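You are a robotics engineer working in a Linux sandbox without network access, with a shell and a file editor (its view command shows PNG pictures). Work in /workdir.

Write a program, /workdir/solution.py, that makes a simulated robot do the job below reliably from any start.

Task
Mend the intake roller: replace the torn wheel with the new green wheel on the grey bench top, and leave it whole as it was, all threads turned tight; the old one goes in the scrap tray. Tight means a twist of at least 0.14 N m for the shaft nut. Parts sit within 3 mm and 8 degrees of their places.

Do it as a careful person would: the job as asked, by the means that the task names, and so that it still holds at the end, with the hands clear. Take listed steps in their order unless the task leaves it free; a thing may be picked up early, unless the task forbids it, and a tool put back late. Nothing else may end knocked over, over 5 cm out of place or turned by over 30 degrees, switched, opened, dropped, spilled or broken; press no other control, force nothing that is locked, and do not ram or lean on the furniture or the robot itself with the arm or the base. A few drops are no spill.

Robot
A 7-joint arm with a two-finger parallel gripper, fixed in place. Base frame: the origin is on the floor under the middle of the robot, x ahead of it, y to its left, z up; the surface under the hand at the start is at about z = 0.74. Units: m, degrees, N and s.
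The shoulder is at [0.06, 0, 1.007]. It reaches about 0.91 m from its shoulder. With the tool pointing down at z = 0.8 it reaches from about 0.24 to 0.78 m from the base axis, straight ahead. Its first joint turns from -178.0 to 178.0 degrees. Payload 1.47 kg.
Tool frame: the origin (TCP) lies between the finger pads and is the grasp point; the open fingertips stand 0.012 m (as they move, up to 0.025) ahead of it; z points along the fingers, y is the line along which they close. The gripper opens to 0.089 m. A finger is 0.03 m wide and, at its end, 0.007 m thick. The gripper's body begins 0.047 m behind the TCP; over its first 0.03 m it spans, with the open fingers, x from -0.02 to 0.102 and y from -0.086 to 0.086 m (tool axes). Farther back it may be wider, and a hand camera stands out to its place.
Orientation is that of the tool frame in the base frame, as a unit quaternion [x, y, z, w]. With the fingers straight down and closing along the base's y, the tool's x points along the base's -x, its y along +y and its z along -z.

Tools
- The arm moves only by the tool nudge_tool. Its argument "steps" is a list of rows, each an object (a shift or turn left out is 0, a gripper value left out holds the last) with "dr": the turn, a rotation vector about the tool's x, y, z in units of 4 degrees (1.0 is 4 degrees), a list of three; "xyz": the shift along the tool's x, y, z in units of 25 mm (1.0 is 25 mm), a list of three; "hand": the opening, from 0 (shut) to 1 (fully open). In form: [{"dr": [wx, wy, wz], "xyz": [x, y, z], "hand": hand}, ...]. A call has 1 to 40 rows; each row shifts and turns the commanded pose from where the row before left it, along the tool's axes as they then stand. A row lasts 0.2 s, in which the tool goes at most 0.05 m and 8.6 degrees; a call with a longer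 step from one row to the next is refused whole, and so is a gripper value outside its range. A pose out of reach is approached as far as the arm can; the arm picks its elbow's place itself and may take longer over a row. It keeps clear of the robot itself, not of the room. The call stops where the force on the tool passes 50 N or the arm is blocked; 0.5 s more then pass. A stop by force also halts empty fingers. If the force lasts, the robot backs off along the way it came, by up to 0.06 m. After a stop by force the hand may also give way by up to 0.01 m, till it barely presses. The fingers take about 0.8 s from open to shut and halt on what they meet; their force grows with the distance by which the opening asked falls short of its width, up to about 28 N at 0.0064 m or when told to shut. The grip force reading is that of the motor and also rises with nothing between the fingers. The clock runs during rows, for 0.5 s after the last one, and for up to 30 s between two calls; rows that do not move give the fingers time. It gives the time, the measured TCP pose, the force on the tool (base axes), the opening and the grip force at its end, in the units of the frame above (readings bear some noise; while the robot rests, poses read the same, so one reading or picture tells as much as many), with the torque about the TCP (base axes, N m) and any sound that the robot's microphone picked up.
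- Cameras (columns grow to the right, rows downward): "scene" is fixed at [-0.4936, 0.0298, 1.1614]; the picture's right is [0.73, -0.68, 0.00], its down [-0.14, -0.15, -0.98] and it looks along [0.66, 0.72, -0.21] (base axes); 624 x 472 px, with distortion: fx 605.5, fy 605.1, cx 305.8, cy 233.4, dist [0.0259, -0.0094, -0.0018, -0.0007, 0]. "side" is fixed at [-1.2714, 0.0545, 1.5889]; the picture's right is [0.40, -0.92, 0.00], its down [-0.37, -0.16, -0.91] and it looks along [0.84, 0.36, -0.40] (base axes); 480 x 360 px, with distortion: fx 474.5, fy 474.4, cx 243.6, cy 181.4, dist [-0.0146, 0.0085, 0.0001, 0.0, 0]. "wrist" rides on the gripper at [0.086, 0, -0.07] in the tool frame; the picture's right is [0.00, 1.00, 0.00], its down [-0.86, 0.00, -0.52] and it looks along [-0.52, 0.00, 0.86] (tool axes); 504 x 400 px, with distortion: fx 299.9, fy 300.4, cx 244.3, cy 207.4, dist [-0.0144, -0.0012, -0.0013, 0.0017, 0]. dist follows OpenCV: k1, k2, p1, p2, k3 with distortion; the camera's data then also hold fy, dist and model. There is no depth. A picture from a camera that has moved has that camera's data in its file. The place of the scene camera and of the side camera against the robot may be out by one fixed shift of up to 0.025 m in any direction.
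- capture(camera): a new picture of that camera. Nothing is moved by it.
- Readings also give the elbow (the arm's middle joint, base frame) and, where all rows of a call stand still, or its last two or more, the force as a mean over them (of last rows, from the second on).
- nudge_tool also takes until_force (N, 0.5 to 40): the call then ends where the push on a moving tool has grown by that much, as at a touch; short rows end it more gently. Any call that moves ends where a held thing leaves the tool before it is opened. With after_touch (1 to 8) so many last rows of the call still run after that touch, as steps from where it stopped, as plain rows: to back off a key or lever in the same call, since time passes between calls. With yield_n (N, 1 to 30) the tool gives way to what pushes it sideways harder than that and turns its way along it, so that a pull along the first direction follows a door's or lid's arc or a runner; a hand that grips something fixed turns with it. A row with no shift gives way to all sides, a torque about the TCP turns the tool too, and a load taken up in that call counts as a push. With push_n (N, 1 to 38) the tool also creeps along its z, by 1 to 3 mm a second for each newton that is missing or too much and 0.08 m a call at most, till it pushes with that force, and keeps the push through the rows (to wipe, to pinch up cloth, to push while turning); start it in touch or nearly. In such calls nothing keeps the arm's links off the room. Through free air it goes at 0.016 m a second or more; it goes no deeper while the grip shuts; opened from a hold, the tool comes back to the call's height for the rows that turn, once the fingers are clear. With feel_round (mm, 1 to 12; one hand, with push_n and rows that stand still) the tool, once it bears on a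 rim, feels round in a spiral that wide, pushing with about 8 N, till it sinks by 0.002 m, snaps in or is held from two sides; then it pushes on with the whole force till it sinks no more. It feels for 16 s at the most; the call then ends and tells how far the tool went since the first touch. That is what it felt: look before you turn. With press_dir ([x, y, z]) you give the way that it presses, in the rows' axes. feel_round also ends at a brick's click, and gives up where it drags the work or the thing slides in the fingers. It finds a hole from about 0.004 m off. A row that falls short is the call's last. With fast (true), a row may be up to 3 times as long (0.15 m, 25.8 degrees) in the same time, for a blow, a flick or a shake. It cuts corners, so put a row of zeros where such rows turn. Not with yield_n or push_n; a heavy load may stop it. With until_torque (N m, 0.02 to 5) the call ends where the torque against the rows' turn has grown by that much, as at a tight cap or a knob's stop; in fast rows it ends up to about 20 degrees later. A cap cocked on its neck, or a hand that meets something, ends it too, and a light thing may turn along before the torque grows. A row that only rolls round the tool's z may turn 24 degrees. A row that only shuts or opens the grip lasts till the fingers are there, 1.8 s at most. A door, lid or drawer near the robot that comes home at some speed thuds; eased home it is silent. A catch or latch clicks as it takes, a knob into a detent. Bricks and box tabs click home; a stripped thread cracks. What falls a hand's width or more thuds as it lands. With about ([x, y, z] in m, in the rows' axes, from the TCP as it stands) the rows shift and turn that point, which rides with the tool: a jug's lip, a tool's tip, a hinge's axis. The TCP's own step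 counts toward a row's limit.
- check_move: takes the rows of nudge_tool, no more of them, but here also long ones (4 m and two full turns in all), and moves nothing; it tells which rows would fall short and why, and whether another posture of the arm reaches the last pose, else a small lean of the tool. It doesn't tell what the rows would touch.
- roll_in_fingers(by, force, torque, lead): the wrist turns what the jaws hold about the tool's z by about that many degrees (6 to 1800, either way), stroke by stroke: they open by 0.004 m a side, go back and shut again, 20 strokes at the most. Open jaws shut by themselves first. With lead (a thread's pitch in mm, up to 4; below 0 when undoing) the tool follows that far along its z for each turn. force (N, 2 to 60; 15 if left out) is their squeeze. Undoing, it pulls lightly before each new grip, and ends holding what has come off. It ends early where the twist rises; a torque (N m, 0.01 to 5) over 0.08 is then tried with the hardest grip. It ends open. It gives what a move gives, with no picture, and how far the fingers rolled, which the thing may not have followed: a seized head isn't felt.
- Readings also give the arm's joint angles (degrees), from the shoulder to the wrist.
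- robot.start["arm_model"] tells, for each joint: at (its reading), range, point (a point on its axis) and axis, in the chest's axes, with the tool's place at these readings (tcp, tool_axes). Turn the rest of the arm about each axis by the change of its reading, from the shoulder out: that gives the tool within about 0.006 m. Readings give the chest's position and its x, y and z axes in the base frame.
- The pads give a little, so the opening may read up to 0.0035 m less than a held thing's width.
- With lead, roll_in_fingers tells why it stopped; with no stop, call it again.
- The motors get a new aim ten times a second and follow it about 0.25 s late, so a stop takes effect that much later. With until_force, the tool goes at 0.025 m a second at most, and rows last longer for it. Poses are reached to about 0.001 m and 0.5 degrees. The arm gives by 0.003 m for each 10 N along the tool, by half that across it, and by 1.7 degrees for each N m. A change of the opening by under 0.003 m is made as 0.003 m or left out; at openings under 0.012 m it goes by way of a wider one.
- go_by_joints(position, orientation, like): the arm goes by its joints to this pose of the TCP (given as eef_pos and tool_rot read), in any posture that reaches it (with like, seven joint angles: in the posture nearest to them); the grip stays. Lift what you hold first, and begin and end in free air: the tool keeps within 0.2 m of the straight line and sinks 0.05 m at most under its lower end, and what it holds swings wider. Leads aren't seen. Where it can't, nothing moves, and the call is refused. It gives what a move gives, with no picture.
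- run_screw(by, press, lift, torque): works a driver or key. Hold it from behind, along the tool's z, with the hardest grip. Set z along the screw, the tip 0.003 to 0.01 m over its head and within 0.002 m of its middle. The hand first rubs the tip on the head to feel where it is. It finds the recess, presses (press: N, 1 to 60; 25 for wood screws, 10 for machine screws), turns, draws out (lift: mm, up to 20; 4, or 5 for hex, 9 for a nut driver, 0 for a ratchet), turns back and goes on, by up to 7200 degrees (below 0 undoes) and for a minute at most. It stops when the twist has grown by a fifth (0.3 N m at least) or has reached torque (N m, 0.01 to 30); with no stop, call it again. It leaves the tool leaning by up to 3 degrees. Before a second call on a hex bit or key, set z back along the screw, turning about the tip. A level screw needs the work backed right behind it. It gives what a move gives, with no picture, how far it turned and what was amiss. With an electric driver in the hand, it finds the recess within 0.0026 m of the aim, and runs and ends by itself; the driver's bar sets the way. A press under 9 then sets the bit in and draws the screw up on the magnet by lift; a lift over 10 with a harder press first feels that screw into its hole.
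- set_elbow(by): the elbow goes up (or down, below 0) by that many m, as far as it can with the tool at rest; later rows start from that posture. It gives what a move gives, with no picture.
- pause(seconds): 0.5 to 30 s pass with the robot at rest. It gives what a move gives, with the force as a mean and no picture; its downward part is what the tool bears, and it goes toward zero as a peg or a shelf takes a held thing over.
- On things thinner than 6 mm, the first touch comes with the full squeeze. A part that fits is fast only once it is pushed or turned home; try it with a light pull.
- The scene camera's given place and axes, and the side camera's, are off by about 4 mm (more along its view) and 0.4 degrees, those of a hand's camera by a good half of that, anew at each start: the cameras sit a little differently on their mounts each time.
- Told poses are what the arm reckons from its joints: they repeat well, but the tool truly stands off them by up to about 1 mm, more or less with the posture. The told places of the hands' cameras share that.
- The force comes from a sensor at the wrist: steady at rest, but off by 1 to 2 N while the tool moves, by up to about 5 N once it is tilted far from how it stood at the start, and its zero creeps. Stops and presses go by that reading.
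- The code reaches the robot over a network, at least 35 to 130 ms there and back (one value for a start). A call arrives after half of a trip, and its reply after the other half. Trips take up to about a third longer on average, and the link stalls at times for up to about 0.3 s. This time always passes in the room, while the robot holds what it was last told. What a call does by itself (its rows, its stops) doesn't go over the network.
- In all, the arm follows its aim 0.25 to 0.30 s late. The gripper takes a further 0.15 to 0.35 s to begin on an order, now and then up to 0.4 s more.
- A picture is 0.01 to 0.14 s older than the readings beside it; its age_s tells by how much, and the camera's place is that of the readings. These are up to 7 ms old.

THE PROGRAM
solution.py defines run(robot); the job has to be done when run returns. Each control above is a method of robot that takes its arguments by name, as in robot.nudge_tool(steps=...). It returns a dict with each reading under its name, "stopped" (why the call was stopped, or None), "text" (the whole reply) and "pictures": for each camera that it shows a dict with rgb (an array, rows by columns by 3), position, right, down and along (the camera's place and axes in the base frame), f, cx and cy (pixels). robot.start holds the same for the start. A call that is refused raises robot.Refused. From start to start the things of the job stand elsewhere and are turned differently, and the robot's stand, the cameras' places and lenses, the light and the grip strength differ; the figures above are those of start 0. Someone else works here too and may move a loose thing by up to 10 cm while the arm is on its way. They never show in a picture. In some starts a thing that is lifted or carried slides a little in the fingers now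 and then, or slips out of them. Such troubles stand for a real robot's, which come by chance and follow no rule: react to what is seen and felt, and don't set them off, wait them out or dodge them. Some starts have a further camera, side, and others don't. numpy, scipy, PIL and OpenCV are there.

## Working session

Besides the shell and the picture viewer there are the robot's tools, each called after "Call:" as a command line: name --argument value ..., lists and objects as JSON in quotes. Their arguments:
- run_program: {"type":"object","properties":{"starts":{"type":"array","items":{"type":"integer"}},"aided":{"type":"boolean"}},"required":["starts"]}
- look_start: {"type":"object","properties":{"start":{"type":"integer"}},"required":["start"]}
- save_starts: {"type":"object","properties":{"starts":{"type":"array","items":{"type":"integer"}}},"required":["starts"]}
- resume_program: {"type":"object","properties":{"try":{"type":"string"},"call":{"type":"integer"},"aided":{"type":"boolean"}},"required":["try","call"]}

Start 0 reads:
t: 0.0
eef_pos: [0.1107, 0.4367, 1.1913]
tool_rot: [0.0, 1.0, 0.0, 0.0]
force: [0.0, 0.0, 0.0]
ft_torque: [0.0, 0.0, 0.0]
opening: 0.0888
finger_force: 0.0
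joint angles: [82.8, -2.5, 0.6, 82.4, 0.0, 100.1, -96.6]
elbow: [0.0641, 0.039, 1.3021]
chest position: [0.0001, 0.0001, 1.007]
chest axes: [[1.0, -0.0004, 0.0], [0.0004, 1.0, 0.0], [0.0, 0.0, 1.0]]
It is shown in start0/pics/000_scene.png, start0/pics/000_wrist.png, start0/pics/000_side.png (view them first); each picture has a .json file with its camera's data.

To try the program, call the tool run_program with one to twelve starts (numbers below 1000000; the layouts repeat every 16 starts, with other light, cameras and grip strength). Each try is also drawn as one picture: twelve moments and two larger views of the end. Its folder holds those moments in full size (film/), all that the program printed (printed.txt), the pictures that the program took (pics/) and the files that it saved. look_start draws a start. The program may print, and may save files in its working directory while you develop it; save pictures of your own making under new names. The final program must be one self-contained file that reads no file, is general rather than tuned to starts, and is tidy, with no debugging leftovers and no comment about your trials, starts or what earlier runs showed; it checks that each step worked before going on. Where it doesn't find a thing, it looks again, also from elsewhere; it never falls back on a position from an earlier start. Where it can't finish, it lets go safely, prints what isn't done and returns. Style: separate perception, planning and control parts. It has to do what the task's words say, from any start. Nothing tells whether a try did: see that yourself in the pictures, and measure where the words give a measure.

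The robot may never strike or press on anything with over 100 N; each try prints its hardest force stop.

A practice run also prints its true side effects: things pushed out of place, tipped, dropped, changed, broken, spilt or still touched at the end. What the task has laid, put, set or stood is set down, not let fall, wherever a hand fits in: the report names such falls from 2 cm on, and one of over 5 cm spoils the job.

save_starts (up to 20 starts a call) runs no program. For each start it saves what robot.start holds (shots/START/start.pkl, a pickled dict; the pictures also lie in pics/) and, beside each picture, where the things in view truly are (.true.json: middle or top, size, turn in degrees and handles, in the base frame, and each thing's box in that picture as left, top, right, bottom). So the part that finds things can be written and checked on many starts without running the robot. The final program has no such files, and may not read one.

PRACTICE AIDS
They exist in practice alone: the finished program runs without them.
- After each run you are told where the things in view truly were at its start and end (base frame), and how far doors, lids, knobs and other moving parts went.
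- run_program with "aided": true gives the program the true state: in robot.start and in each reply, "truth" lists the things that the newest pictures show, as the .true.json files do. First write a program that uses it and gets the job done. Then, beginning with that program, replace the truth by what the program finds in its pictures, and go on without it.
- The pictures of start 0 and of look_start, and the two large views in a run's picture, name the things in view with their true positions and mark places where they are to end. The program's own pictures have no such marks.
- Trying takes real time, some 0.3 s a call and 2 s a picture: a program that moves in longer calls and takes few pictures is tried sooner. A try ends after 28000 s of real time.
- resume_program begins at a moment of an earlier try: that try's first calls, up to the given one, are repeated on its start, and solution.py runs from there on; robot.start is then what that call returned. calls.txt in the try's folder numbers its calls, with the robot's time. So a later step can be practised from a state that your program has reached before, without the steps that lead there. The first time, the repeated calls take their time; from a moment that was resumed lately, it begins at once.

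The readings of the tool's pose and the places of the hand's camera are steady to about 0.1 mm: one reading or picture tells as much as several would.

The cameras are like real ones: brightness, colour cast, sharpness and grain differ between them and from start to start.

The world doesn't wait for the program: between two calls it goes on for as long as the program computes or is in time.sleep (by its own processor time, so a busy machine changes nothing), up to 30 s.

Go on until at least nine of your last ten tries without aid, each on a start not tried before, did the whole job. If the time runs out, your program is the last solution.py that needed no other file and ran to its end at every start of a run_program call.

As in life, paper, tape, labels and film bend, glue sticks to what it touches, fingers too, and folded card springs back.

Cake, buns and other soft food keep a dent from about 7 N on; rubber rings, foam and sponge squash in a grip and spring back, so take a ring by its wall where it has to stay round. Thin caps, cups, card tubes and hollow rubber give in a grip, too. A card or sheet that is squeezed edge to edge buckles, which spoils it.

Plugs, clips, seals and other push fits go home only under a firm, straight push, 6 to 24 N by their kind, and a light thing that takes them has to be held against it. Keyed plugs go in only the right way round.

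```bash
cd /workdir && ls -laR . | head -50 && for f in start0/pics/*.json; do echo $f; cat $f; echo; done; nproc; free -g; python3 --version
```

```text
.:
total 16
drwxr-xr-x  4 agent agent 4096 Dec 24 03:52 .
drwxr-xr-x 22 root  root  4096 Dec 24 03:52 ..
drwxr-xr-x  2 agent agent 4096 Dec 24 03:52 pics
drwxr-xr-x  3 agent agent 4096 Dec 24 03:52 start0

./pics:
total 8
drwxr-xr-x 2 agent agent 4096 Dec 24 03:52 .
drwxr-xr-x 4 agent agent 4096 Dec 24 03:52 ..

./start0:
total 12
drwxr-xr-x 3 agent agent 4096 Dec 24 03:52 .
drwxr-xr-x 4 agent agent 4096 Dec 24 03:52 ..
drwxr-xr-x 2 agent agent 4096 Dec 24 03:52 pics

./start0/pics:
total 864
drwxr-xr-x 2 agent agent   4096 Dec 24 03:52 .
drwxr-xr-x 3 agent agent   4096 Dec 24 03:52 ..
-rw-r--r-- 1 agent agent    279 Jan  1  1970 000_scene.json
-rw-r--r-- 1 agent agent 364493 Jan  1  1970 000_scene.png
-rw-r--r-- 1 agent agent    273 Jan  1  1970 000_side.json
-rw-r--r-- 1 agent agent 266524 Jan  1  1970 000_side.png
-rw-r--r-- 1 agent agent    276 Jan  1  1970 000_wrist.json
-rw-r--r-- 1 agent agent 226764 Jan  1  1970 000_wrist.png
start0/pics/000_scene.json
{"position": [-0.4936, 0.0298, 1.1614], "right": [0.7337, -0.6794, 0.0], "down": [-0.1408, -0.1521, -0.9783], "along": [0.6647, 0.7178, -0.2072], "f": 605.5, "cx": 305.8, "cy": 233.4, "fy": 605.1, "dist": [0.0259, -0.0094, -0.0018, -0.0007, 0], "model": "radial", "age_s": 0.024}
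start0/pics/000_side.json
{"position": [-1.2714, 0.0545, 1.5889], "right": [0.3965, -0.918, 0.0], "down": [-0.3717, -0.1605, -0.9144], "along": [0.8394, 0.3625, -0.4049], "f": 474.5, "cx": 243.6, "cy": 181.4, "fy": 474.4, "dist": [-0.0146, 0.0085, 0.0001, 0.0, 0], "model": "radial", "age_s": 0.018}
start0/pics/000_wrist.json
{"position": [0.0248, 0.4355, 1.2606], "right": [0.0008, 1.0, -0.0015], "down": [0.8562, 0.0001, 0.5168], "along": [0.5168, -0.0016, -0.8562], "f": 299.9, "cx": 244.3, "cy": 207.4, "fy": 300.4, "dist": [-0.0144, -0.0012, -0.0013, 0.0017, 0], "model": "radial", "age_s": 0.033}
2
               total        used        free      shared  buff/cache   available
Mem:               3           0           3           0           0           3
Swap:              0           0           0
Python 3.13.15
```

View /workdir/start0/pics/000_scene.png

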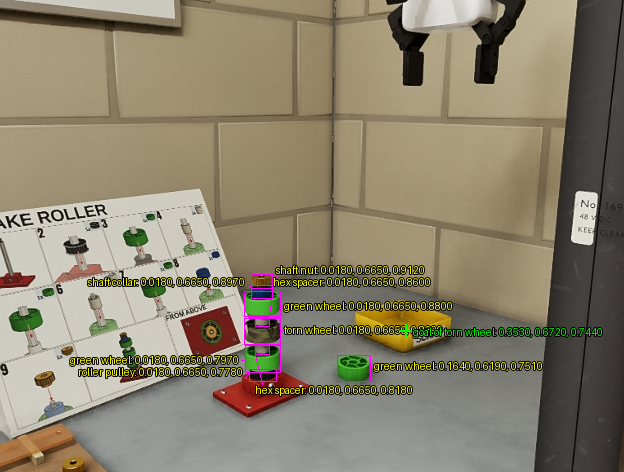

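View /workdir/start0/pics/000_wrist.png

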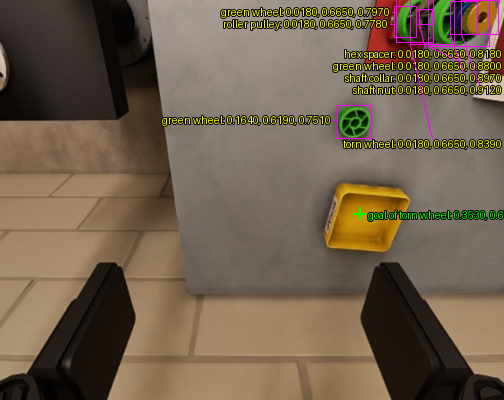

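View /workdir/start0/pics/000_side.png

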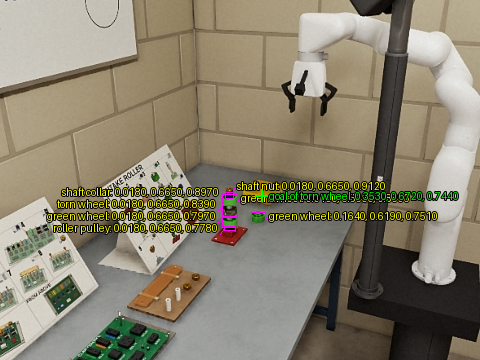

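Call:
save_starts --starts '[0,1,2,3,4,5,6,7,8,9,10,11,12,13,14,15]'

```text
shots/0: start.pkl, pics/000_scene.true.json, pics/000_wrist.true.json, pics/000_side.true.json
shots/1: start.pkl, pics/000_scene.true.json, pics/000_wrist.true.json, pics/000_side.true.json
shots/2: start.pkl, pics/000_scene.true.json, pics/000_wrist.true.json, pics/000_side.true.json
shots/3: start.pkl, pics/000_scene.true.json, pics/000_wrist.true.json, pics/000_side.true.json
shots/4: start.pkl, pics/000_scene.true.json, pics/000_wrist.true.json, pics/000_side.true.json
shots/5: start.pkl, pics/000_scene.true.json, pics/000_wrist.true.json, pics/000_side.true.json
shots/6: start.pkl, pics/000_scene.true.json, pics/000_wrist.true.json, pics/000_side.true.json
shots/7: start.pkl, pics/000_scene.true.json, pics/000_wrist.true.json, pics/000_side.true.json
shots/8: start.pkl, pics/000_scene.true.json, pics/000_wrist.true.json, pics/000_side.true.json
shots/9: start.pkl, pics/000_scene.true.json, pics/000_wrist.true.json, pics/000_side.true.json
shots/10: start.pkl, pics/000_scene.true.json, pics/000_wrist.true.json, pics/000_side.true.json
shots/11: start.pkl, pics/000_scene.true.json, pics/000_wrist.true.json, pics/000_side.true.json
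shots/12: start.pkl, pics/000_scene.true.json, pics/000_wrist.true.json, pics/000_side.true.json
shots/13: start.pkl, pics/000_scene.true.json, pics/000_wrist.true.json, pics/000_side.true.json
shots/14: start.pkl, pics/000_scene.true.json, pics/000_wrist.true.json, pics/000_side.true.json
shots/15: start.pkl, pics/000_scene.true.json, pics/000_wrist.true.json, pics/000_side.true.json
```

```bash
cd /workdir && ls -R shots/0 && cat shots/0/pics/000_scene.true.json && echo && python3 -c "
import pickle
d=pickle.load(open('shots/0/start.pkl','rb'))
for k,v in d.items():
    if k=='pictures':
        for c,p in v.items():
            print(c,{kk:(vv if kk!='rgb' else vv.shape) for kk,vv in p.items()})
    else: print(k,':',v)
"
```

```text
shots/0:
pics
start.pkl

shots/0/pics:
000_scene.json
000_scene.png
000_scene.true.json
000_side.json
000_side.png
000_side.true.json
000_wrist.json
000_wrist.png
000_wrist.true.json
{"time_s": 0.0, "things": [{"name": "roller pulley", "centre": [0.018, 0.665, 0.778], "size": [0.04, 0.04, 0.016], "yaw": 0.0, "tilt": 0, "foot_top_z": [0.77, 0.786], "box": [249, 369, 276, 381]}, {"name": "green wheel", "centre": [0.018, 0.665, 0.797], "size": [0.051, 0.051, 0.022], "yaw": 0.0, "tilt": 0, "foot_top_z": [0.786, 0.808], "box": [245, 345, 280, 372]}, {"name": "hex spacer", "centre": [0.018, 0.665, 0.818], "size": [0.021, 0.021, 0.02], "yaw": 0.0, "tilt": 0, "foot_top_z": [0.808, 0.828], "box": [255, 343, 269, 354]}, {"name": "green wheel", "centre": [0.164, 0.619, 0.751], "size": [0.051, 0.051, 0.022], "yaw": 108.0, "tilt": 0, "foot_top_z": [0.74, 0.762], "box": [337, 355, 370, 381]}, {"name": "hex spacer", "centre": [0.018, 0.665, 0.86], "size": [0.021, 0.021, 0.02], "yaw": 0.0, "tilt": 0, "foot_top_z": [0.85, 0.87], "box": [255, 315, 269, 326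]}, {"name": "green wheel", "centre": [0.018, 0.665, 0.88], "size": [0.051, 0.051, 0.022], "yaw": 0.0, "tilt": 0, "foot_top_z": [0.869, 0.891], "box": [244, 291, 280, 316]}, {"name": "shaft collar", "centre": [0.018, 0.665, 0.897], "size": [0.028, 0.028, 0.012], "yaw": 0.0, "tilt": 0, "foot_top_z": [0.891, 0.903], "box": [251, 285, 272, 298]}, {"name": "shaft nut", "centre": [0.018, 0.665, 0.912], "size": [0.028, 0.028, 0.015], "yaw": 0.0, "tilt": 0, "foot_top_z": [0.905, 0.92], "box": [251, 274, 272, 288]}, {"name": "torn wheel", "centre": [0.018, 0.665, 0.839], "size": [0.051, 0.051, 0.022], "yaw": 0.0, "tilt": 0, "foot_top_z": [0.828, 0.85], "box": [244, 318, 280, 344]}, {"name": "scrap tray", "top": [0.353, 0.672, 0.744], "size": [0.124, 0.124], "yaw": -6.0}]}
stopped : None
text : t: 0.0
eef_pos: [0.1107, 0.4367, 1.1913]
tool_rot: [0.0, 1.0, 0.0, 0.0]
force: [0.0, 0.0, 0.0]
ft_torque: [0.0, 0.0, 0.0]
opening: 0.0888
finger_force: 0.0
joint angles: [82.8, -2.5, 0.6, 82.4, 0.0, 100.1, -96.6]
elbow: [0.0641, 0.039, 1.3021]
chest position: [0.0001, 0.0001, 1.007]
chest axes: [[1.0, -0.0004, 0.0], [0.0004, 1.0, 0.0], [0.0, 0.0, 1.0]]
t : 0.0
eef_pos : [0.1107, 0.4367, 1.1913]
tool_rot : [0.0, 1.0, 0.0, 0.0]
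force : [0.0, 0.0, 0.0]
ft_torque : [0.0, 0.0, 0.0]
opening : 0.0888
finger_force : 0.0
joint angles : [82.8, -2.5, 0.6, 82.4, 0.0, 100.1, -96.6]
elbow : [0.0641, 0.039, 1.3021]
chest position : [0.0001, 0.0001, 1.007]
chest axes : [[1.0, -0.0004, 0.0], [0.0004, 1.0, 0.0], [0.0, 0.0, 1.0]]
scene {'position': array([-0.4936,  0.0298,  1.1614]), 'right': array([ 0.7337, -0.6794,  0.    ]), 'down': array([-0.1408, -0.1521, -0.9783]), 'along': array([ 0.6647,  0.7178, -0.2072]), 'f': 605.5, 'cx': 305.8, 'cy': 233.4, 'fy': 605.1, 'dist': array([ 0.0259, -0.0094, -0.0018, -0.0007,  0.    ]), 'model': 'radial', 'age_s': 0.024, 'rgb': (472, 624, 3)}
wrist {'position': array([0.0248, 0.4355, 1.2606]), 'right': array([ 8.0e-04,  1.0e+00, -1.5e-03]), 'down': array([8.562e-01, 1.000e-04, 5.168e-01]), 'along': array([ 0.5168, -0.0016, -0.8562]), 'f': 299.9, 'cx': 244.3, 'cy': 207.4, 'fy': 300.4, 'dist': array([-0.0144, -0.0012, -0.0013,  0.0017,  0.    ]), 'model': 'radial', 'age_s': 0.033, 'rgb': (400, 504, 3)}
side {'position': array([-1.2714,  0.0545,  1.5889]), 'right': array([ 0.3965, -0.918 ,  0.    ]), 'down': array([-0.3717, -0.1605, -0.9144]), 'along': array([ 0.8394,  0.3625, -0.4049]), 'f': 474.5, 'cx': 243.6, 'cy': 181.4, 'fy': 474.4, 'dist': array([-0.0146,  0.0085,  0.0001,  0.    ,  0.    ]), 'model': 'radial', 'age_s': 0.018, 'rgb': (360, 480, 3)}
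arm_model : {'at': [82.8, -2.51, 0.59, 82.45, 0.02, 100.06, -96.61], 'range': [[-175.0, 175.0], [-116.0, 118.0], [-175.0, 175.0], [-3.0, 181.0], [-175.0, 175.0], [-95.0, 178.0], [-175.0, 175.0]], 'point': [[0.06, 0.0, 0.0], [0.06, 0.0, 0.0], [0.0584, -0.0127, 0.2927], [0.0644, 0.0394, 0.295], [0.1016, 0.3609, 0.4312], [0.1016, 0.3609, 0.4312], [0.1104, 0.4364, 0.3342]], 'axis': [[0.0, 0.0, 1.0], [-0.9921, 0.1253, 0.0], [-0.0055, -0.0435, 0.999], [-0.9934, 0.1151, -0.0005], [0.1132, 0.9781, 0.1748], [-0.9934, 0.115, -0.0001], [0.0001, 0.0001, -1.0]], 'slides': [False, False, False, False, False, False, False], 'tcp': [0.1104, 0.4364, 0.1844], 'tool_axes': [[-1.0, -0.0001, -0.0001], [-0.0001, 1.0, 0.0001], [0.0001, 0.0001, -1.0]]}
```

```bash
cd /workdir && mkdir -p dev && cat > dev/mont.py <<'E'
import sys
from PIL import Image
def mont(files,out,cols,scale=1.0):
    ims=[Image.open(f).convert('RGB') if isinstance(f,str) else f for f in files]
    w=max(i.width for i in ims);h=max(i.height for i in ims)
    w=int(w*scale);h=int(h*scale)
    rows=(len(ims)+cols-1)//cols
    M=Image.new('RGB',(w*cols,h*rows))
    for k,i in enumerate(ims):
        M.paste(i.resize((int(i.width*scale),int(i.height*scale)),Image.LANCZOS),((k%cols)*w,(k//cols)*h))
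    M.save(out)
if __name__=='__main__':
    mont(sys.argv[4:],sys.argv[1],int(sys.argv[2]),float(sys.argv[3]))
E
python3 dev/mont.py dev/m_scene.png 4 0.8 $(for i in $(seq 0 15); do echo shots/$i/pics/000_scene.png; done)
python3 dev/mont.py dev/m_wrist.png 4 1 $(for i in $(seq 0 15); do echo shots/$i/pics/000_wrist.png; done)
python3 dev/mont.py dev/m_side.png 4 1 $(for i in $(seq 0 15); do echo shots/$i/pics/000_side.png; done)
```

```text
(no output)
```

View /workdir/dev/m_scene.png

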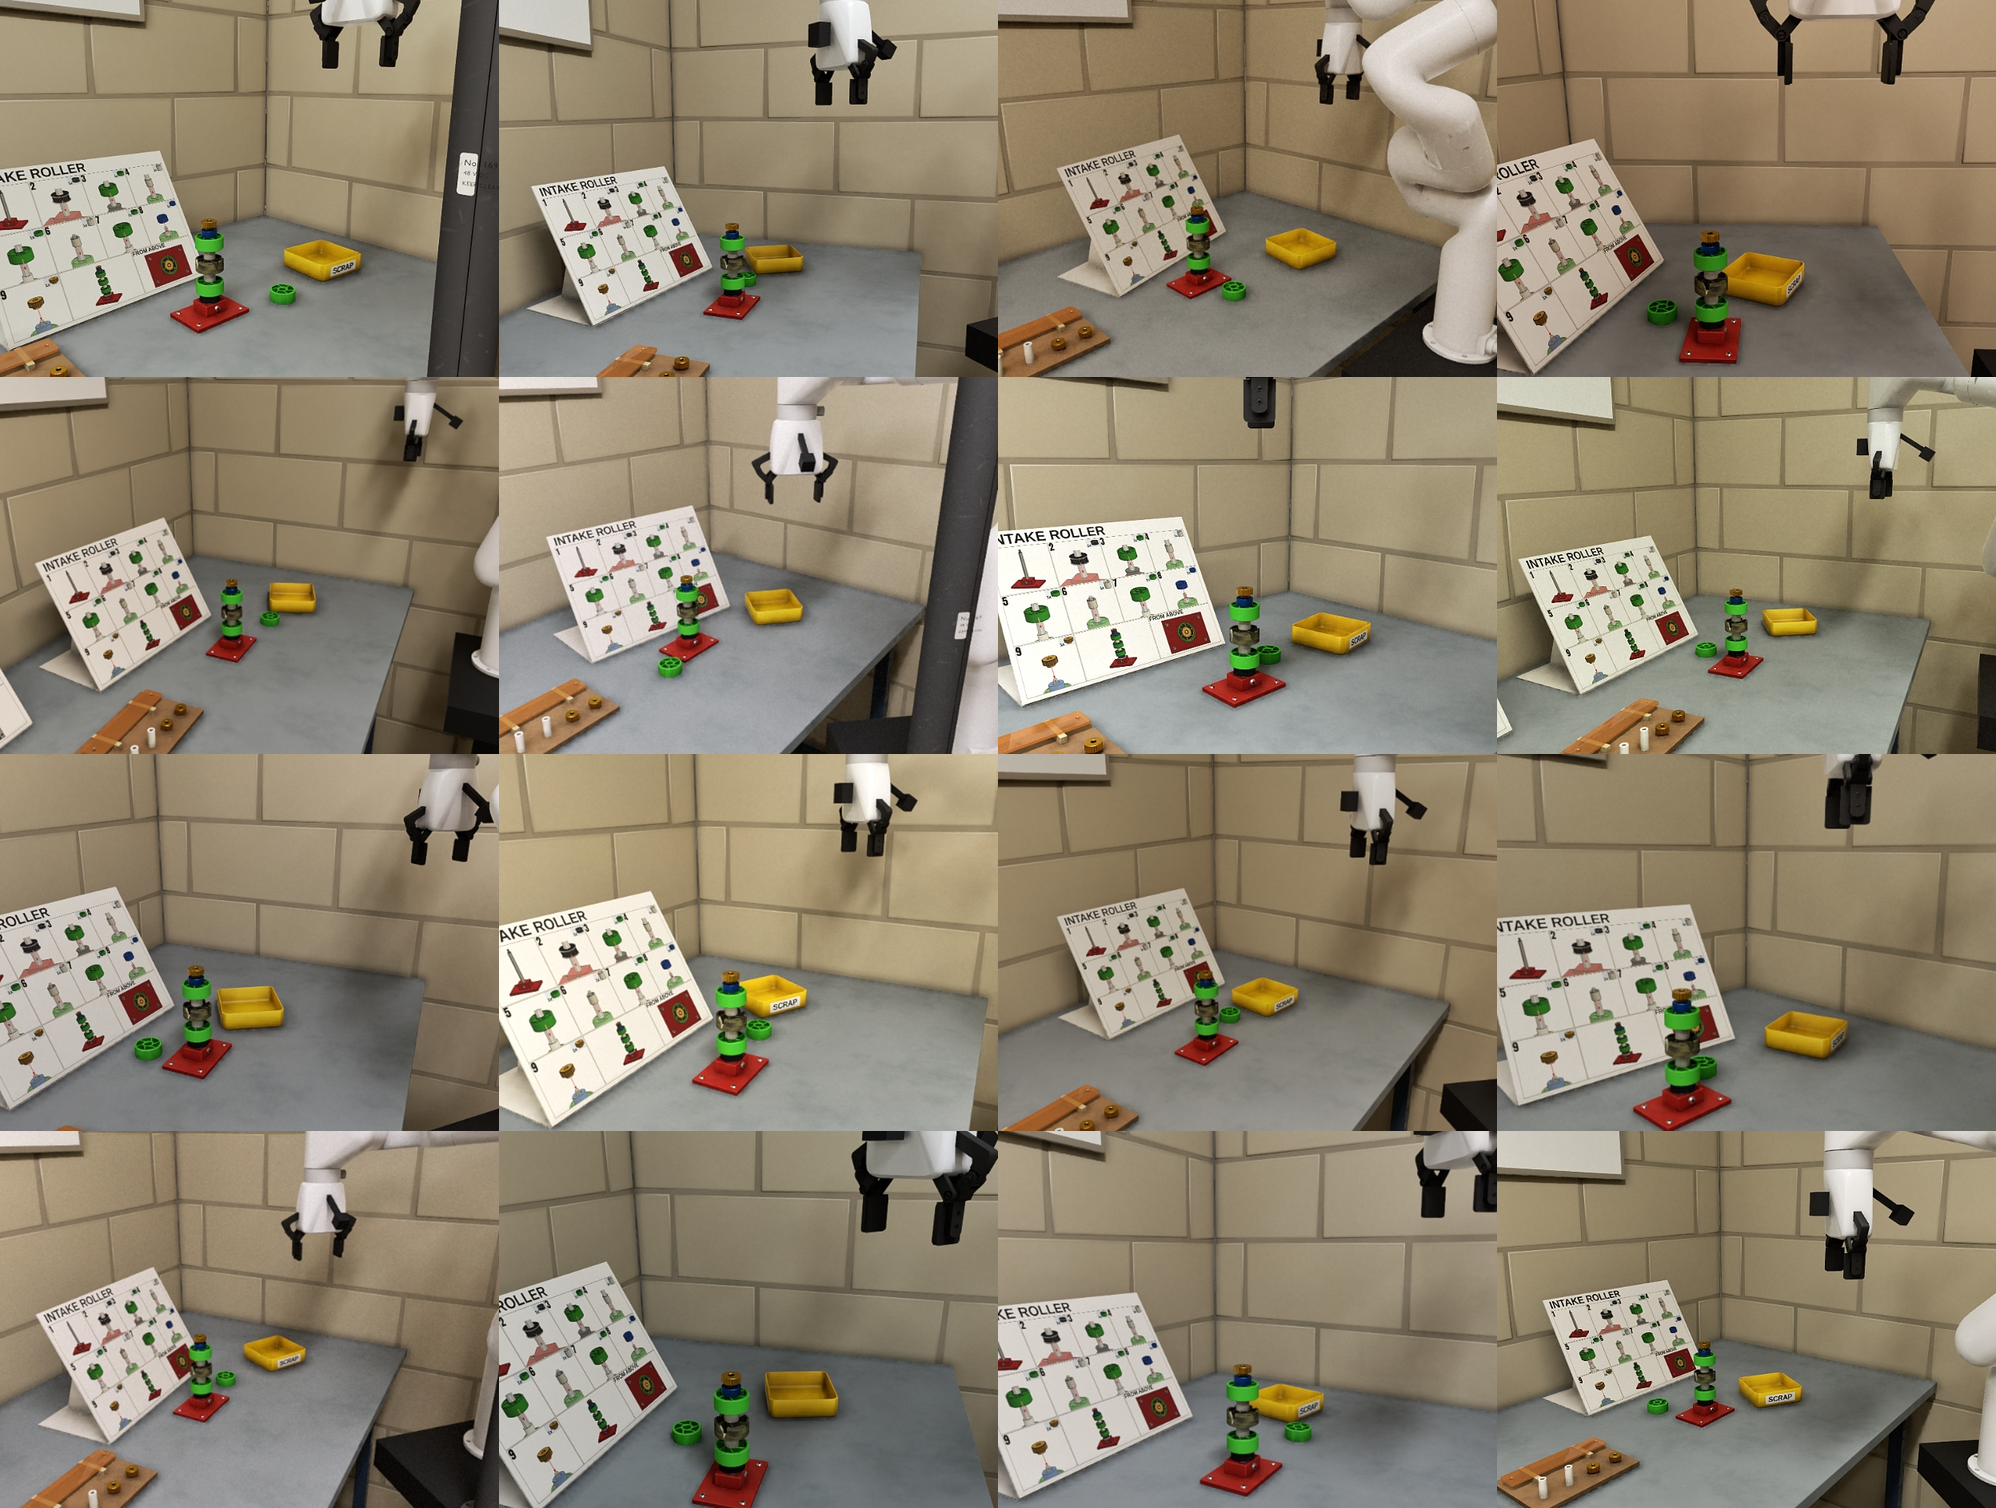

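View /workdir/dev/m_wrist.png

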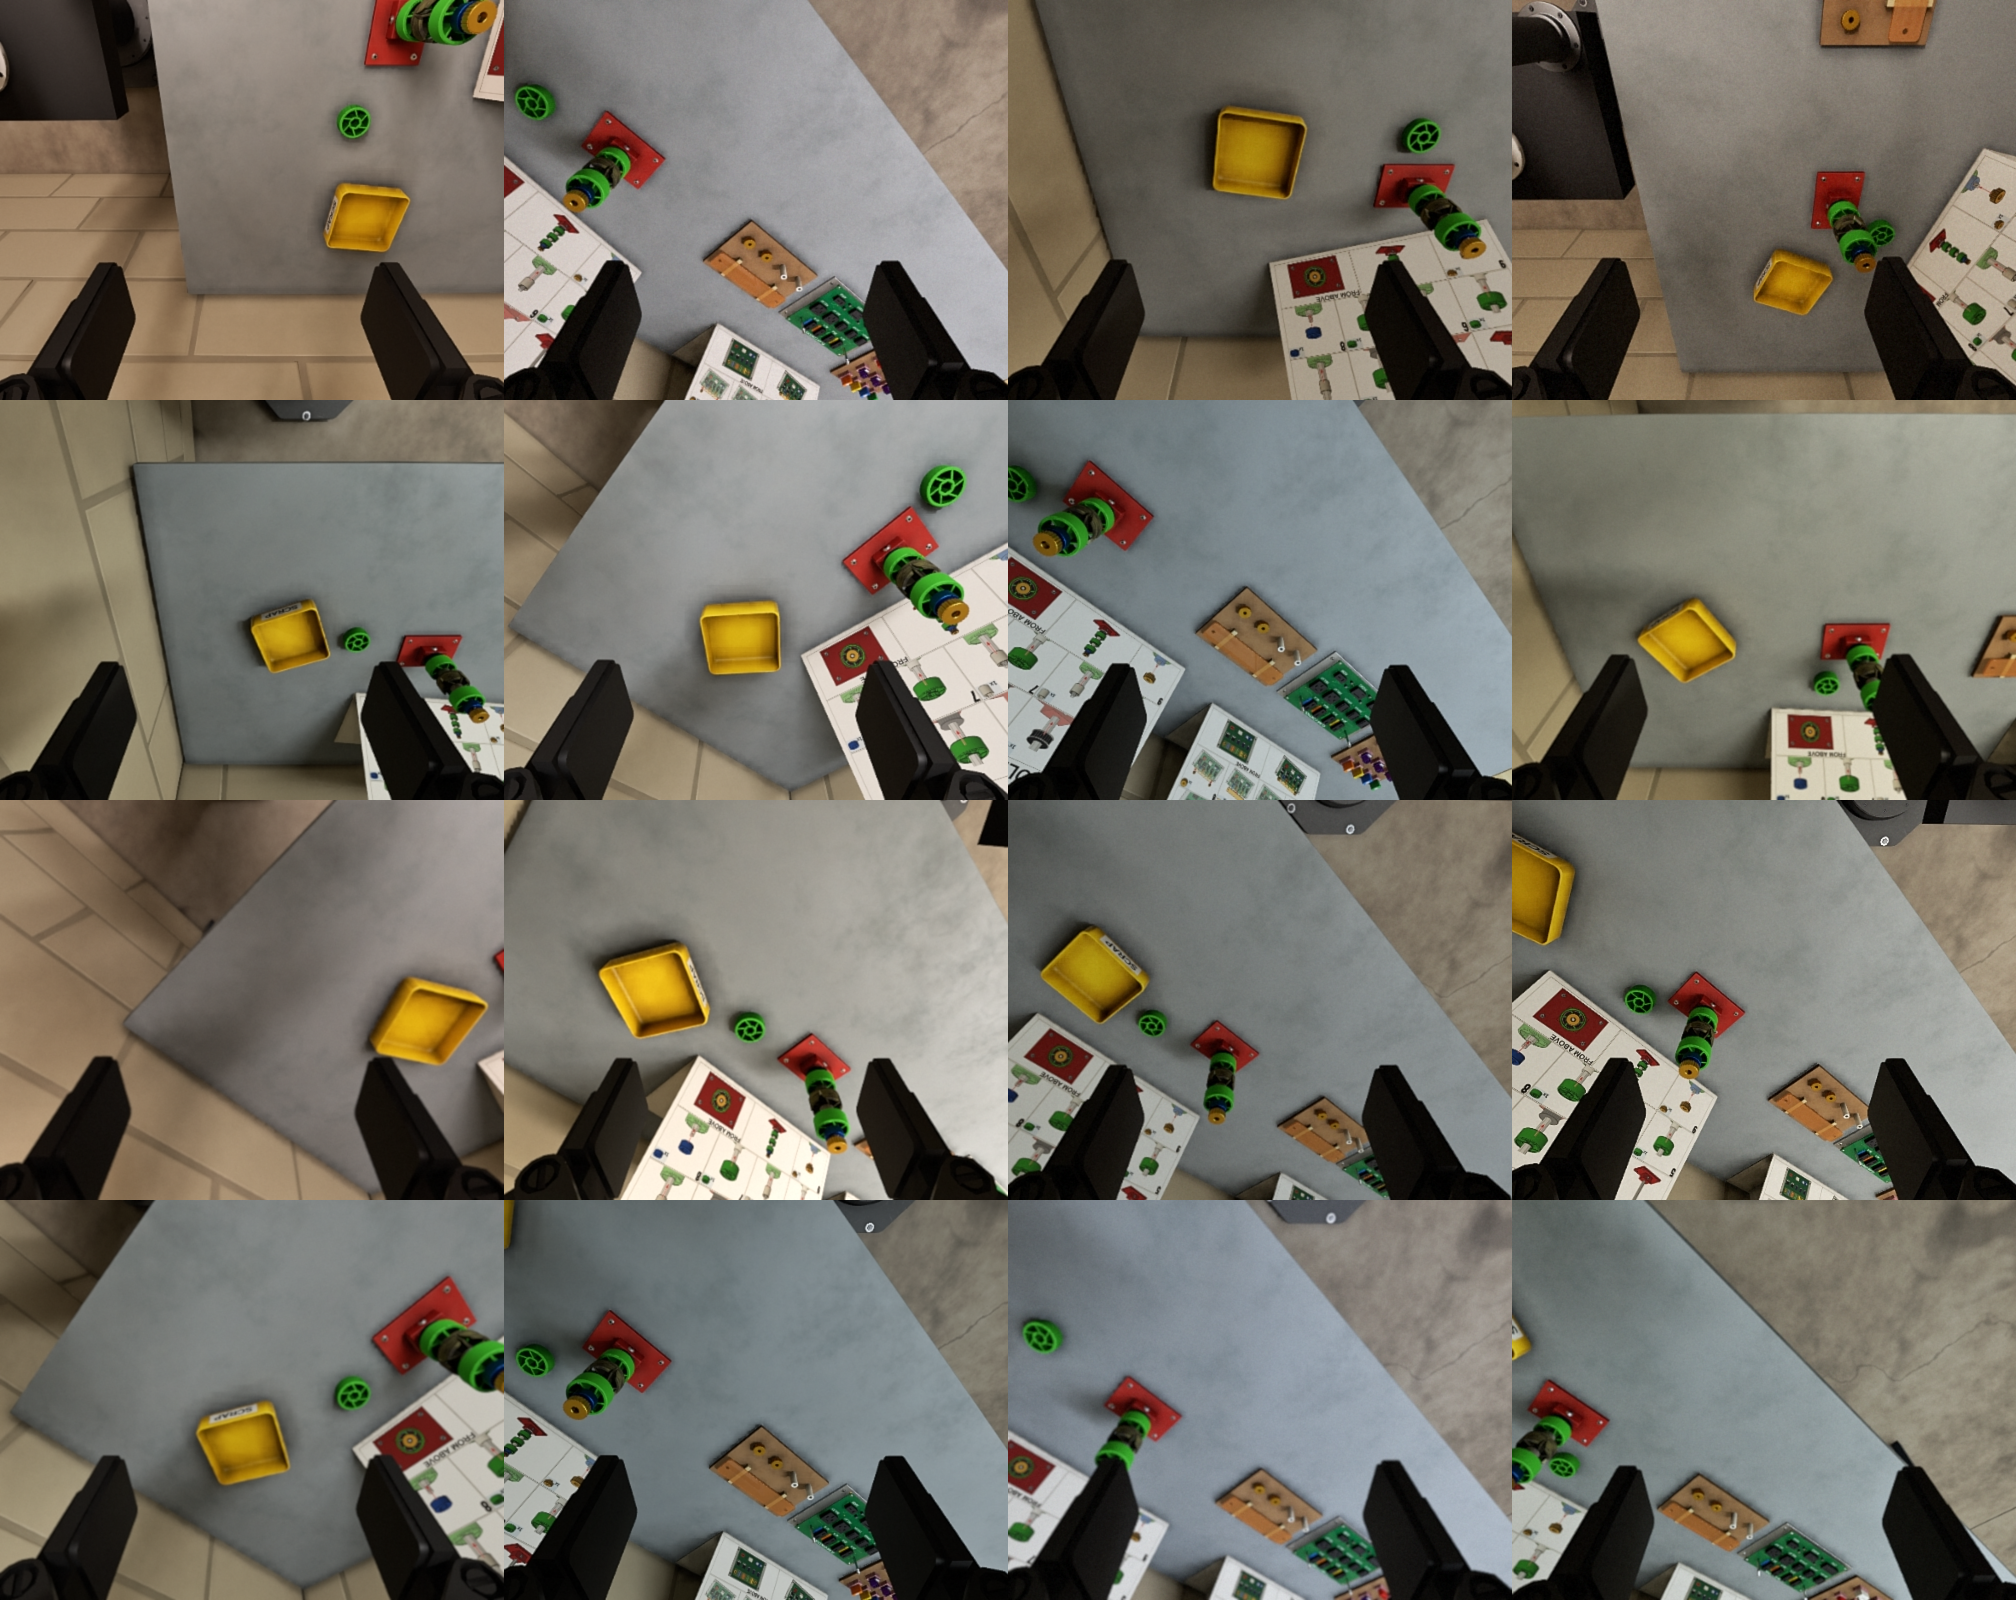

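```bash
cd /workdir && python3 -c "
import json,pickle,numpy as np
for i in range(16):
    d=pickle.load(open(f'shots/{i}/start.pkl','rb'))
    print('==',i,d['eef_pos'],d['tool_rot'],d['joint angles'],d['chest position'],d['pictures']['scene']['position'],list(d['pictures']))
    seen={}
    for c in ['scene','wrist','side']:
        for t in json.load(open(f'shots/{i}/pics/000_{c}.true.json'))['things']:
            seen[(t['name'],tuple(t.get('centre',t.get('top'))))]=t
    print('; '.join(f\"{t['name'][:9]} {k[1]} {t['size'][0]*1000:.0f}x{t['size'][-1]*1000:.0f} y{t['yaw']:.0f}\" for k,t in sorted(seen.items(),key=lambda kv:kv[0][1][2])))
"
```

```text
== 0 [0.1107, 0.4367, 1.1913] [0.0, 1.0, 0.0, 0.0] [82.8, -2.5, 0.6, 82.4, 0.0, 100.1, -96.6] [0.0001, 0.0001, 1.007] [-0.4936  0.0298  1.1614] ['scene', 'wrist', 'side']
scrap tra (0.353, 0.672, 0.744) 124x124 y-6; green whe (0.164, 0.619, 0.751) 51x22 y108; roller pu (0.018, 0.665, 0.778) 40x16 y0; green whe (0.018, 0.665, 0.797) 51x22 y0; hex space (0.018, 0.665, 0.818) 21x20 y0; torn whee (0.018, 0.665, 0.839) 51x22 y0; hex space (0.018, 0.665, 0.86) 21x20 y0; green whe (0.018, 0.665, 0.88) 51x22 y0; shaft col (0.018, 0.665, 0.897) 28x12 y0; shaft nut (0.018, 0.665, 0.912) 28x15 y0
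== 1 [0.425, -0.1892, 1.1725] [0.0, 1.0, -0.001, -0.001] [-46.5, -10.0, 16.6, 93.2, 2.8, 96.4, 150.1] [0.0, -0.0, 1.007] [0.9463 0.5388 1.1534] ['scene', 'wrist', 'side']
green whe (0.441, -0.533, 0.751) 51x22 y-137; roller pu (0.528, -0.412, 0.778) 40x16 y-135; green whe (0.528, -0.412, 0.797) 51x22 y-135; hex space (0.528, -0.412, 0.818) 21x20 y-135; torn whee (0.528, -0.412, 0.839) 51x22 y-135; hex space (0.528, -0.412, 0.86) 21x20 y-135; green whe (0.528, -0.412, 0.88) 51x22 y-135; shaft col (0.528, -0.412, 0.897) 28x12 y-135; shaft nut (0.528, -0.412, 0.912) 28x15 y-135
== 2 [0.4092, -0.0981, 1.1439] [-0.001, 1.0, 0.0, 0.0] [-94.6, -41.8, 48.1, 105.9, 30.6, 103.0, 132.6] [-0.0, -0.0, 1.0071] [-0.2315  0.8444  1.2887] ['scene', 'wrist', 'side']
scrap tra (0.499, -0.091, 0.744) 124x124 y-8; green whe (0.471, 0.166, 0.751) 51x22 y107; scrap tra (0.499, -0.091, 0.76) 130x40 y-8; roller pu (0.565, 0.183, 0.778) 40x16 y-90; green whe (0.565, 0.183, 0.797) 51x22 y-90; hex space (0.565, 0.183, 0.818) 21x20 y-90; torn whee (0.565, 0.183, 0.839) 51x22 y-90; hex space (0.565, 0.183, 0.86) 21x20 y-90; green whe (0.565, 0.183, 0.88) 51x22 y-90; shaft col (0.565, 0.183, 0.897) 28x12 y-90; shaft nut (0.565, 0.183, 0.912) 28x15 y-90
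== 3 [-0.0303, 0.4622, 1.1605] [0.001, 1.0, 0.0, 0.0] [98.8, 1.7, 2.4, 82.9, -0.1, 95.4, -78.8] [-0.0003, -0.0001, 1.0072] [-0.5387  0.5454  1.1856] ['scene', 'wrist', 'side']
scrap tra (0.361, 0.54, 0.744) 124x124 y-23; green whe (0.236, 0.708, 0.751) 51x22 y-99; guard nut (-0.121, 0.59, 0.758) 23x15 y0; guard nut (-0.171, 0.59, 0.758) 23x15 y0; roller pu (0.168, 0.615, 0.778) 40x16 y0; green whe (0.168, 0.615, 0.797) 51x22 y0; hex space (0.168, 0.615, 0.818) 21x20 y0; torn whee (0.168, 0.615, 0.839) 51x22 y0; hex space (0.168, 0.615, 0.86) 21x20 y0; green whe (0.168, 0.615, 0.88) 51x22 y0; shaft col (0.168, 0.615, 0.897) 28x12 y0; shaft nut (0.168, 0.615, 0.912) 28x15 y0
== 4 [0.3321, -0.212, 1.1825] [0.0, 1.0, 0.0, 0.0] [-35.7, -21.2, -1.6, 102.2, -0.6, 99.0, 142.7] [0.0, -0.0, 1.007] [0.1784 1.1768 1.3784] ['scene', 'wrist', 'side']
scrap tra (0.613, -0.121, 0.744) 124x124 y-69; green whe (0.628, 0.019, 0.751) 51x22 y-46; roller pu (0.665, 0.183, 0.778) 40x16 y-90; green whe (0.665, 0.183, 0.797) 51x22 y-90; hex space (0.665, 0.183, 0.818) 21x20 y-90; torn whee (0.665, 0.183, 0.839) 51x22 y-90; hex space (0.665, 0.183, 0.86) 21x20 y-90; green whe (0.665, 0.183, 0.88) 51x22 y-90; shaft col (0.665, 0.183, 0.897) 28x12 y-90; shaft nut (0.665, 0.183, 0.912) 28x15 y-90
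== 5 [0.398, 0.2364, 1.1175] [0.0, 1.0, 0.0, 0.0] [44.2, -12.1, -8.0, 105.0, -1.7, 87.1, -143.5] [-0.0001, -0.0001, 1.007] [-0.5746  0.4937  1.3517] ['scene', 'wrist', 'side']
scrap tra (0.635, 0.227, 0.744) 124x124 y4; green whe (0.382, 0.503, 0.751) 51x22 y-24; scrap tra (0.635, 0.227, 0.76) 130x40 y4; roller pu (0.483, 0.458, 0.778) 40x16 y-45; green whe (0.483, 0.458, 0.797) 51x22 y-45; hex space (0.483, 0.458, 0.818) 21x20 y-45; torn whee (0.483, 0.458, 0.839) 51x22 y-45; hex space (0.483, 0.458, 0.86) 21x20 y-45; green whe (0.483, 0.458, 0.88) 51x22 y-45; shaft col (0.483, 0.458, 0.897) 28x12 y-45; shaft nut (0.483, 0.458, 0.912) 28x15 y-45
== 6 [0.3582, -0.2435, 1.1757] [0.001, 1.0, 0.001, -0.001] [-31.1, -14.4, -6.6, 97.2, -1.6, 97.1, 142.5] [0.0, 0.0001, 1.0071] [0.3311 0.3323 1.132 ] ['scene', 'wrist', 'side']
green whe (0.347, -0.618, 0.751) 51x22 y27; roller pu (0.387, -0.483, 0.778) 40x16 y-135; green whe (0.387, -0.483, 0.797) 51x22 y-135; hex space (0.387, -0.483, 0.818) 21x20 y-135; torn whee (0.387, -0.483, 0.839) 51x22 y-135; hex space (0.387, -0.483, 0.86) 21x20 y-135; green whe (0.387, -0.483, 0.88) 51x22 y-135; shaft col (0.387, -0.483, 0.897) 28x12 y-135; shaft nut (0.387, -0.483, 0.912) 28x15 y-135
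== 7 [0.3912, -0.0036, 1.131] [0.001, 1.0, 0.001, 0.001] [-78.4, -49.2, 43.4, 112.8, 32.6, 104.8, 142.7] [0.0, -0.0001, 1.007] [0.1883 1.1889 1.1895] ['scene', 'wrist', 'side']
scrap tra (0.65, -0.129, 0.744) 124x124 y-57; green whe (0.767, 0.14, 0.751) 51x22 y34; roller pu (0.665, 0.183, 0.778) 40x16 y-90; green whe (0.665, 0.183, 0.797) 51x22 y-90; hex space (0.665, 0.183, 0.818) 21x20 y-90; torn whee (0.665, 0.183, 0.839) 51x22 y-90; hex space (0.665, 0.183, 0.86) 21x20 y-90; green whe (0.665, 0.183, 0.88) 51x22 y-90; shaft col (0.665, 0.183, 0.897) 28x12 y-90; shaft nut (0.665, 0.183, 0.912) 28x15 y-90
== 8 [0.4119, 0.0064, 1.1011] [0.0, 1.0, -0.001, -0.001] [-78.5, -49.2, 48.2, 115.3, 34.9, 100.2, 144.6] [0.0001, -0.0001, 1.007] [-0.2754  0.6897  1.2386] ['scene', 'wrist', 'side']
scrap tra (0.605, 0.304, 0.744) 124x124 y76; green whe (0.53, 0.541, 0.751) 51x22 y-51; roller pu (0.483, 0.458, 0.778) 40x16 y-45; green whe (0.483, 0.458, 0.797) 51x22 y-45; hex space (0.483, 0.458, 0.818) 21x20 y-45; torn whee (0.483, 0.458, 0.839) 51x22 y-45; hex space (0.483, 0.458, 0.86) 21x20 y-45; green whe (0.483, 0.458, 0.88) 51x22 y-45; shaft col (0.483, 0.458, 0.897) 28x12 y-45; shaft nut (0.483, 0.458, 0.912) 28x15 y-45
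== 9 [0.2311, -0.4654, 1.1008] [0.0, 1.0, 0.0, 0.0] [-69.3, 4.0, -0.5, 90.3, 0.0, 85.7, 110.2] [0.0001, 0.0001, 1.0069] [0.7363 0.3792 1.1939] ['scene', 'wrist', 'side']
scrap tra (0.365, -0.609, 0.744) 124x124 y-165; green whe (0.438, -0.464, 0.751) 51x22 y-1; scrap tra (0.365, -0.609, 0.76) 130x40 y-165; roller pu (0.529, -0.341, 0.778) 40x16 y-135; green whe (0.529, -0.341, 0.797) 51x22 y-135; hex space (0.529, -0.341, 0.818) 21x20 y-135; torn whee (0.529, -0.341, 0.839) 51x22 y-135; hex space (0.529, -0.341, 0.86) 21x20 y-135; green whe (0.529, -0.341, 0.88) 51x22 y-135; shaft col (0.529, -0.341, 0.897) 28x12 y-135; shaft nut (0.529, -0.341, 0.912) 28x15 y-135
== 10 [0.2869, -0.2832, 1.1654] [0.001, 1.0, 0.0, 0.0] [-52.0, -19.0, 0.5, 103.3, 0.2, 95.8, 128.6] [-0.0002, 0.0001, 1.0069] [0.6797 0.6394 1.3054] ['scene', 'wrist', 'side']
scrap tra (0.425, -0.556, 0.744) 124x124 y-143; green whe (0.529, -0.479, 0.751) 51x22 y-18; roller pu (0.599, -0.341, 0.778) 40x16 y-135; green whe (0.599, -0.341, 0.797) 51x22 y-135; hex space (0.599, -0.341, 0.818) 21x20 y-135; torn whee (0.599, -0.341, 0.839) 51x22 y-135; hex space (0.599, -0.341, 0.86) 21x20 y-135; green whe (0.599, -0.341, 0.88) 51x22 y-135; shaft col (0.599, -0.341, 0.897) 28x12 y-135; shaft nut (0.599, -0.341, 0.912) 28x15 y-135
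== 11 [0.252, -0.3876, 1.1569] [-0.001, 1.0, 0.002, 0.0] [-63.1, -6.1, -0.6, 92.3, 0.0, 94.0, 116.3] [0.0, 0.0001, 1.007] [0.3769 0.2385 1.1228] ['scene', 'wrist', 'side']
scrap tra (0.24, -0.744, 0.744) 124x124 y-120; green whe (0.438, -0.602, 0.751) 51x22 y124; roller pu (0.458, -0.483, 0.778) 40x16 y-135; green whe (0.458, -0.483, 0.797) 51x22 y-135; hex space (0.458, -0.483, 0.818) 21x20 y-135; torn whee (0.458, -0.483, 0.839) 51x22 y-135; hex space (0.458, -0.483, 0.86) 21x20 y-135; green whe (0.458, -0.483, 0.88) 51x22 y-135; shaft col (0.458, -0.483, 0.897) 28x12 y-135; shaft nut (0.458, -0.483, 0.912) 28x15 y-135
== 12 [0.3693, 0.2692, 1.1001] [0.0, 1.0, 0.0, 0.0] [41.1, -12.9, 0.0, 108.7, 0.0, 84.3, -139.0] [-0.0, -0.0, 1.0071] [-0.6005  0.7616  1.3532] ['scene', 'wrist', 'side']
scrap tra (0.607, 0.269, 0.744) 124x124 y-73; green whe (0.512, 0.441, 0.751) 51x22 y-66; scrap tra (0.607, 0.269, 0.76) 130x40 y-73; roller pu (0.412, 0.529, 0.778) 40x16 y-45; green whe (0.412, 0.529, 0.797) 51x22 y-45; hex space (0.412, 0.529, 0.818) 21x20 y-45; torn whee (0.412, 0.529, 0.839) 51x22 y-45; hex space (0.412, 0.529, 0.86) 21x20 y-45; green whe (0.412, 0.529, 0.88) 51x22 y-45; shaft col (0.412, 0.529, 0.897) 28x12 y-45; shaft nut (0.412, 0.529, 0.912) 28x15 y-45
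== 13 [0.2872, -0.3508, 1.1445] [0.0, 1.0, 0.0, 0.0] [-57.3, -9.8, 0.2, 98.3, 0.0, 91.6, 122.9] [-0.0, -0.0001, 1.007] [0.6806 0.0335 1.2257] ['scene', 'wrist', 'side']
green whe (0.395, -0.707, 0.751) 51x22 y88; roller pu (0.387, -0.553, 0.778) 40x16 y-135; green whe (0.387, -0.553, 0.797) 51x22 y-135; hex space (0.387, -0.553, 0.818) 21x20 y-135; torn whee (0.387, -0.553, 0.839) 51x22 y-135; hex space (0.387, -0.553, 0.86) 21x20 y-135; green whe (0.387, -0.553, 0.88) 51x22 y-135; shaft col (0.387, -0.553, 0.897) 28x12 y-135; shaft nut (0.387, -0.553, 0.912) 28x15 y-135
== 14 [0.3143, -0.2056, 1.1522] [0.0, 1.0, 0.0, 0.0] [-36.4, -26.5, -1.8, 111.6, -0.8, 94.9, 142.0] [-0.0001, 0.0001, 1.0069] [0.7139 0.3307 1.1022] ['scene', 'wrist', 'side']
green whe (0.383, -0.546, 0.751) 51x22 y-144; roller pu (0.528, -0.412, 0.778) 40x16 y-135; green whe (0.528, -0.412, 0.797) 51x22 y-135; hex space (0.528, -0.412, 0.818) 21x20 y-135; torn whee (0.528, -0.412, 0.839) 51x22 y-135; hex space (0.528, -0.412, 0.86) 21x20 y-135; green whe (0.528, -0.412, 0.88) 51x22 y-135; shaft col (0.528, -0.412, 0.897) 28x12 y-135; shaft nut (0.528, -0.412, 0.912) 28x15 y-135
== 15 [0.3914, 0.0081, 1.1354] [0.001, 1.0, 0.0, 0.001] [-77.5, -49.6, 43.4, 111.7, 33.0, 105.8, 144.2] [-0.0001, -0.0, 1.007] [0.6749 0.8038 1.244 ] ['scene', 'wrist', 'side']
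scrap tra (0.426, -0.435, 0.744) 124x124 y-166; green whe (0.713, -0.384, 0.751) 51x22 y-149; roller pu (0.599, -0.341, 0.778) 40x16 y-135; green whe (0.599, -0.341, 0.797) 51x22 y-135; hex space (0.599, -0.341, 0.818) 21x20 y-135; torn whee (0.599, -0.341, 0.839) 51x22 y-135; hex space (0.599, -0.341, 0.86) 21x20 y-135; green whe (0.599, -0.341, 0.88) 51x22 y-135; shaft col (0.599, -0.341, 0.897) 28x12 y-135; shaft nut (0.599, -0.341, 0.912) 28x15 y-135
```

```bash
cd /workdir && python3 -c "
from PIL import Image
a=Image.open('shots/6/pics/000_scene.png').crop((0,160,400,440)).resize((1600,1120),Image.LANCZOS);a.save('dev/z.png')
"
```

```text
(no output)
```

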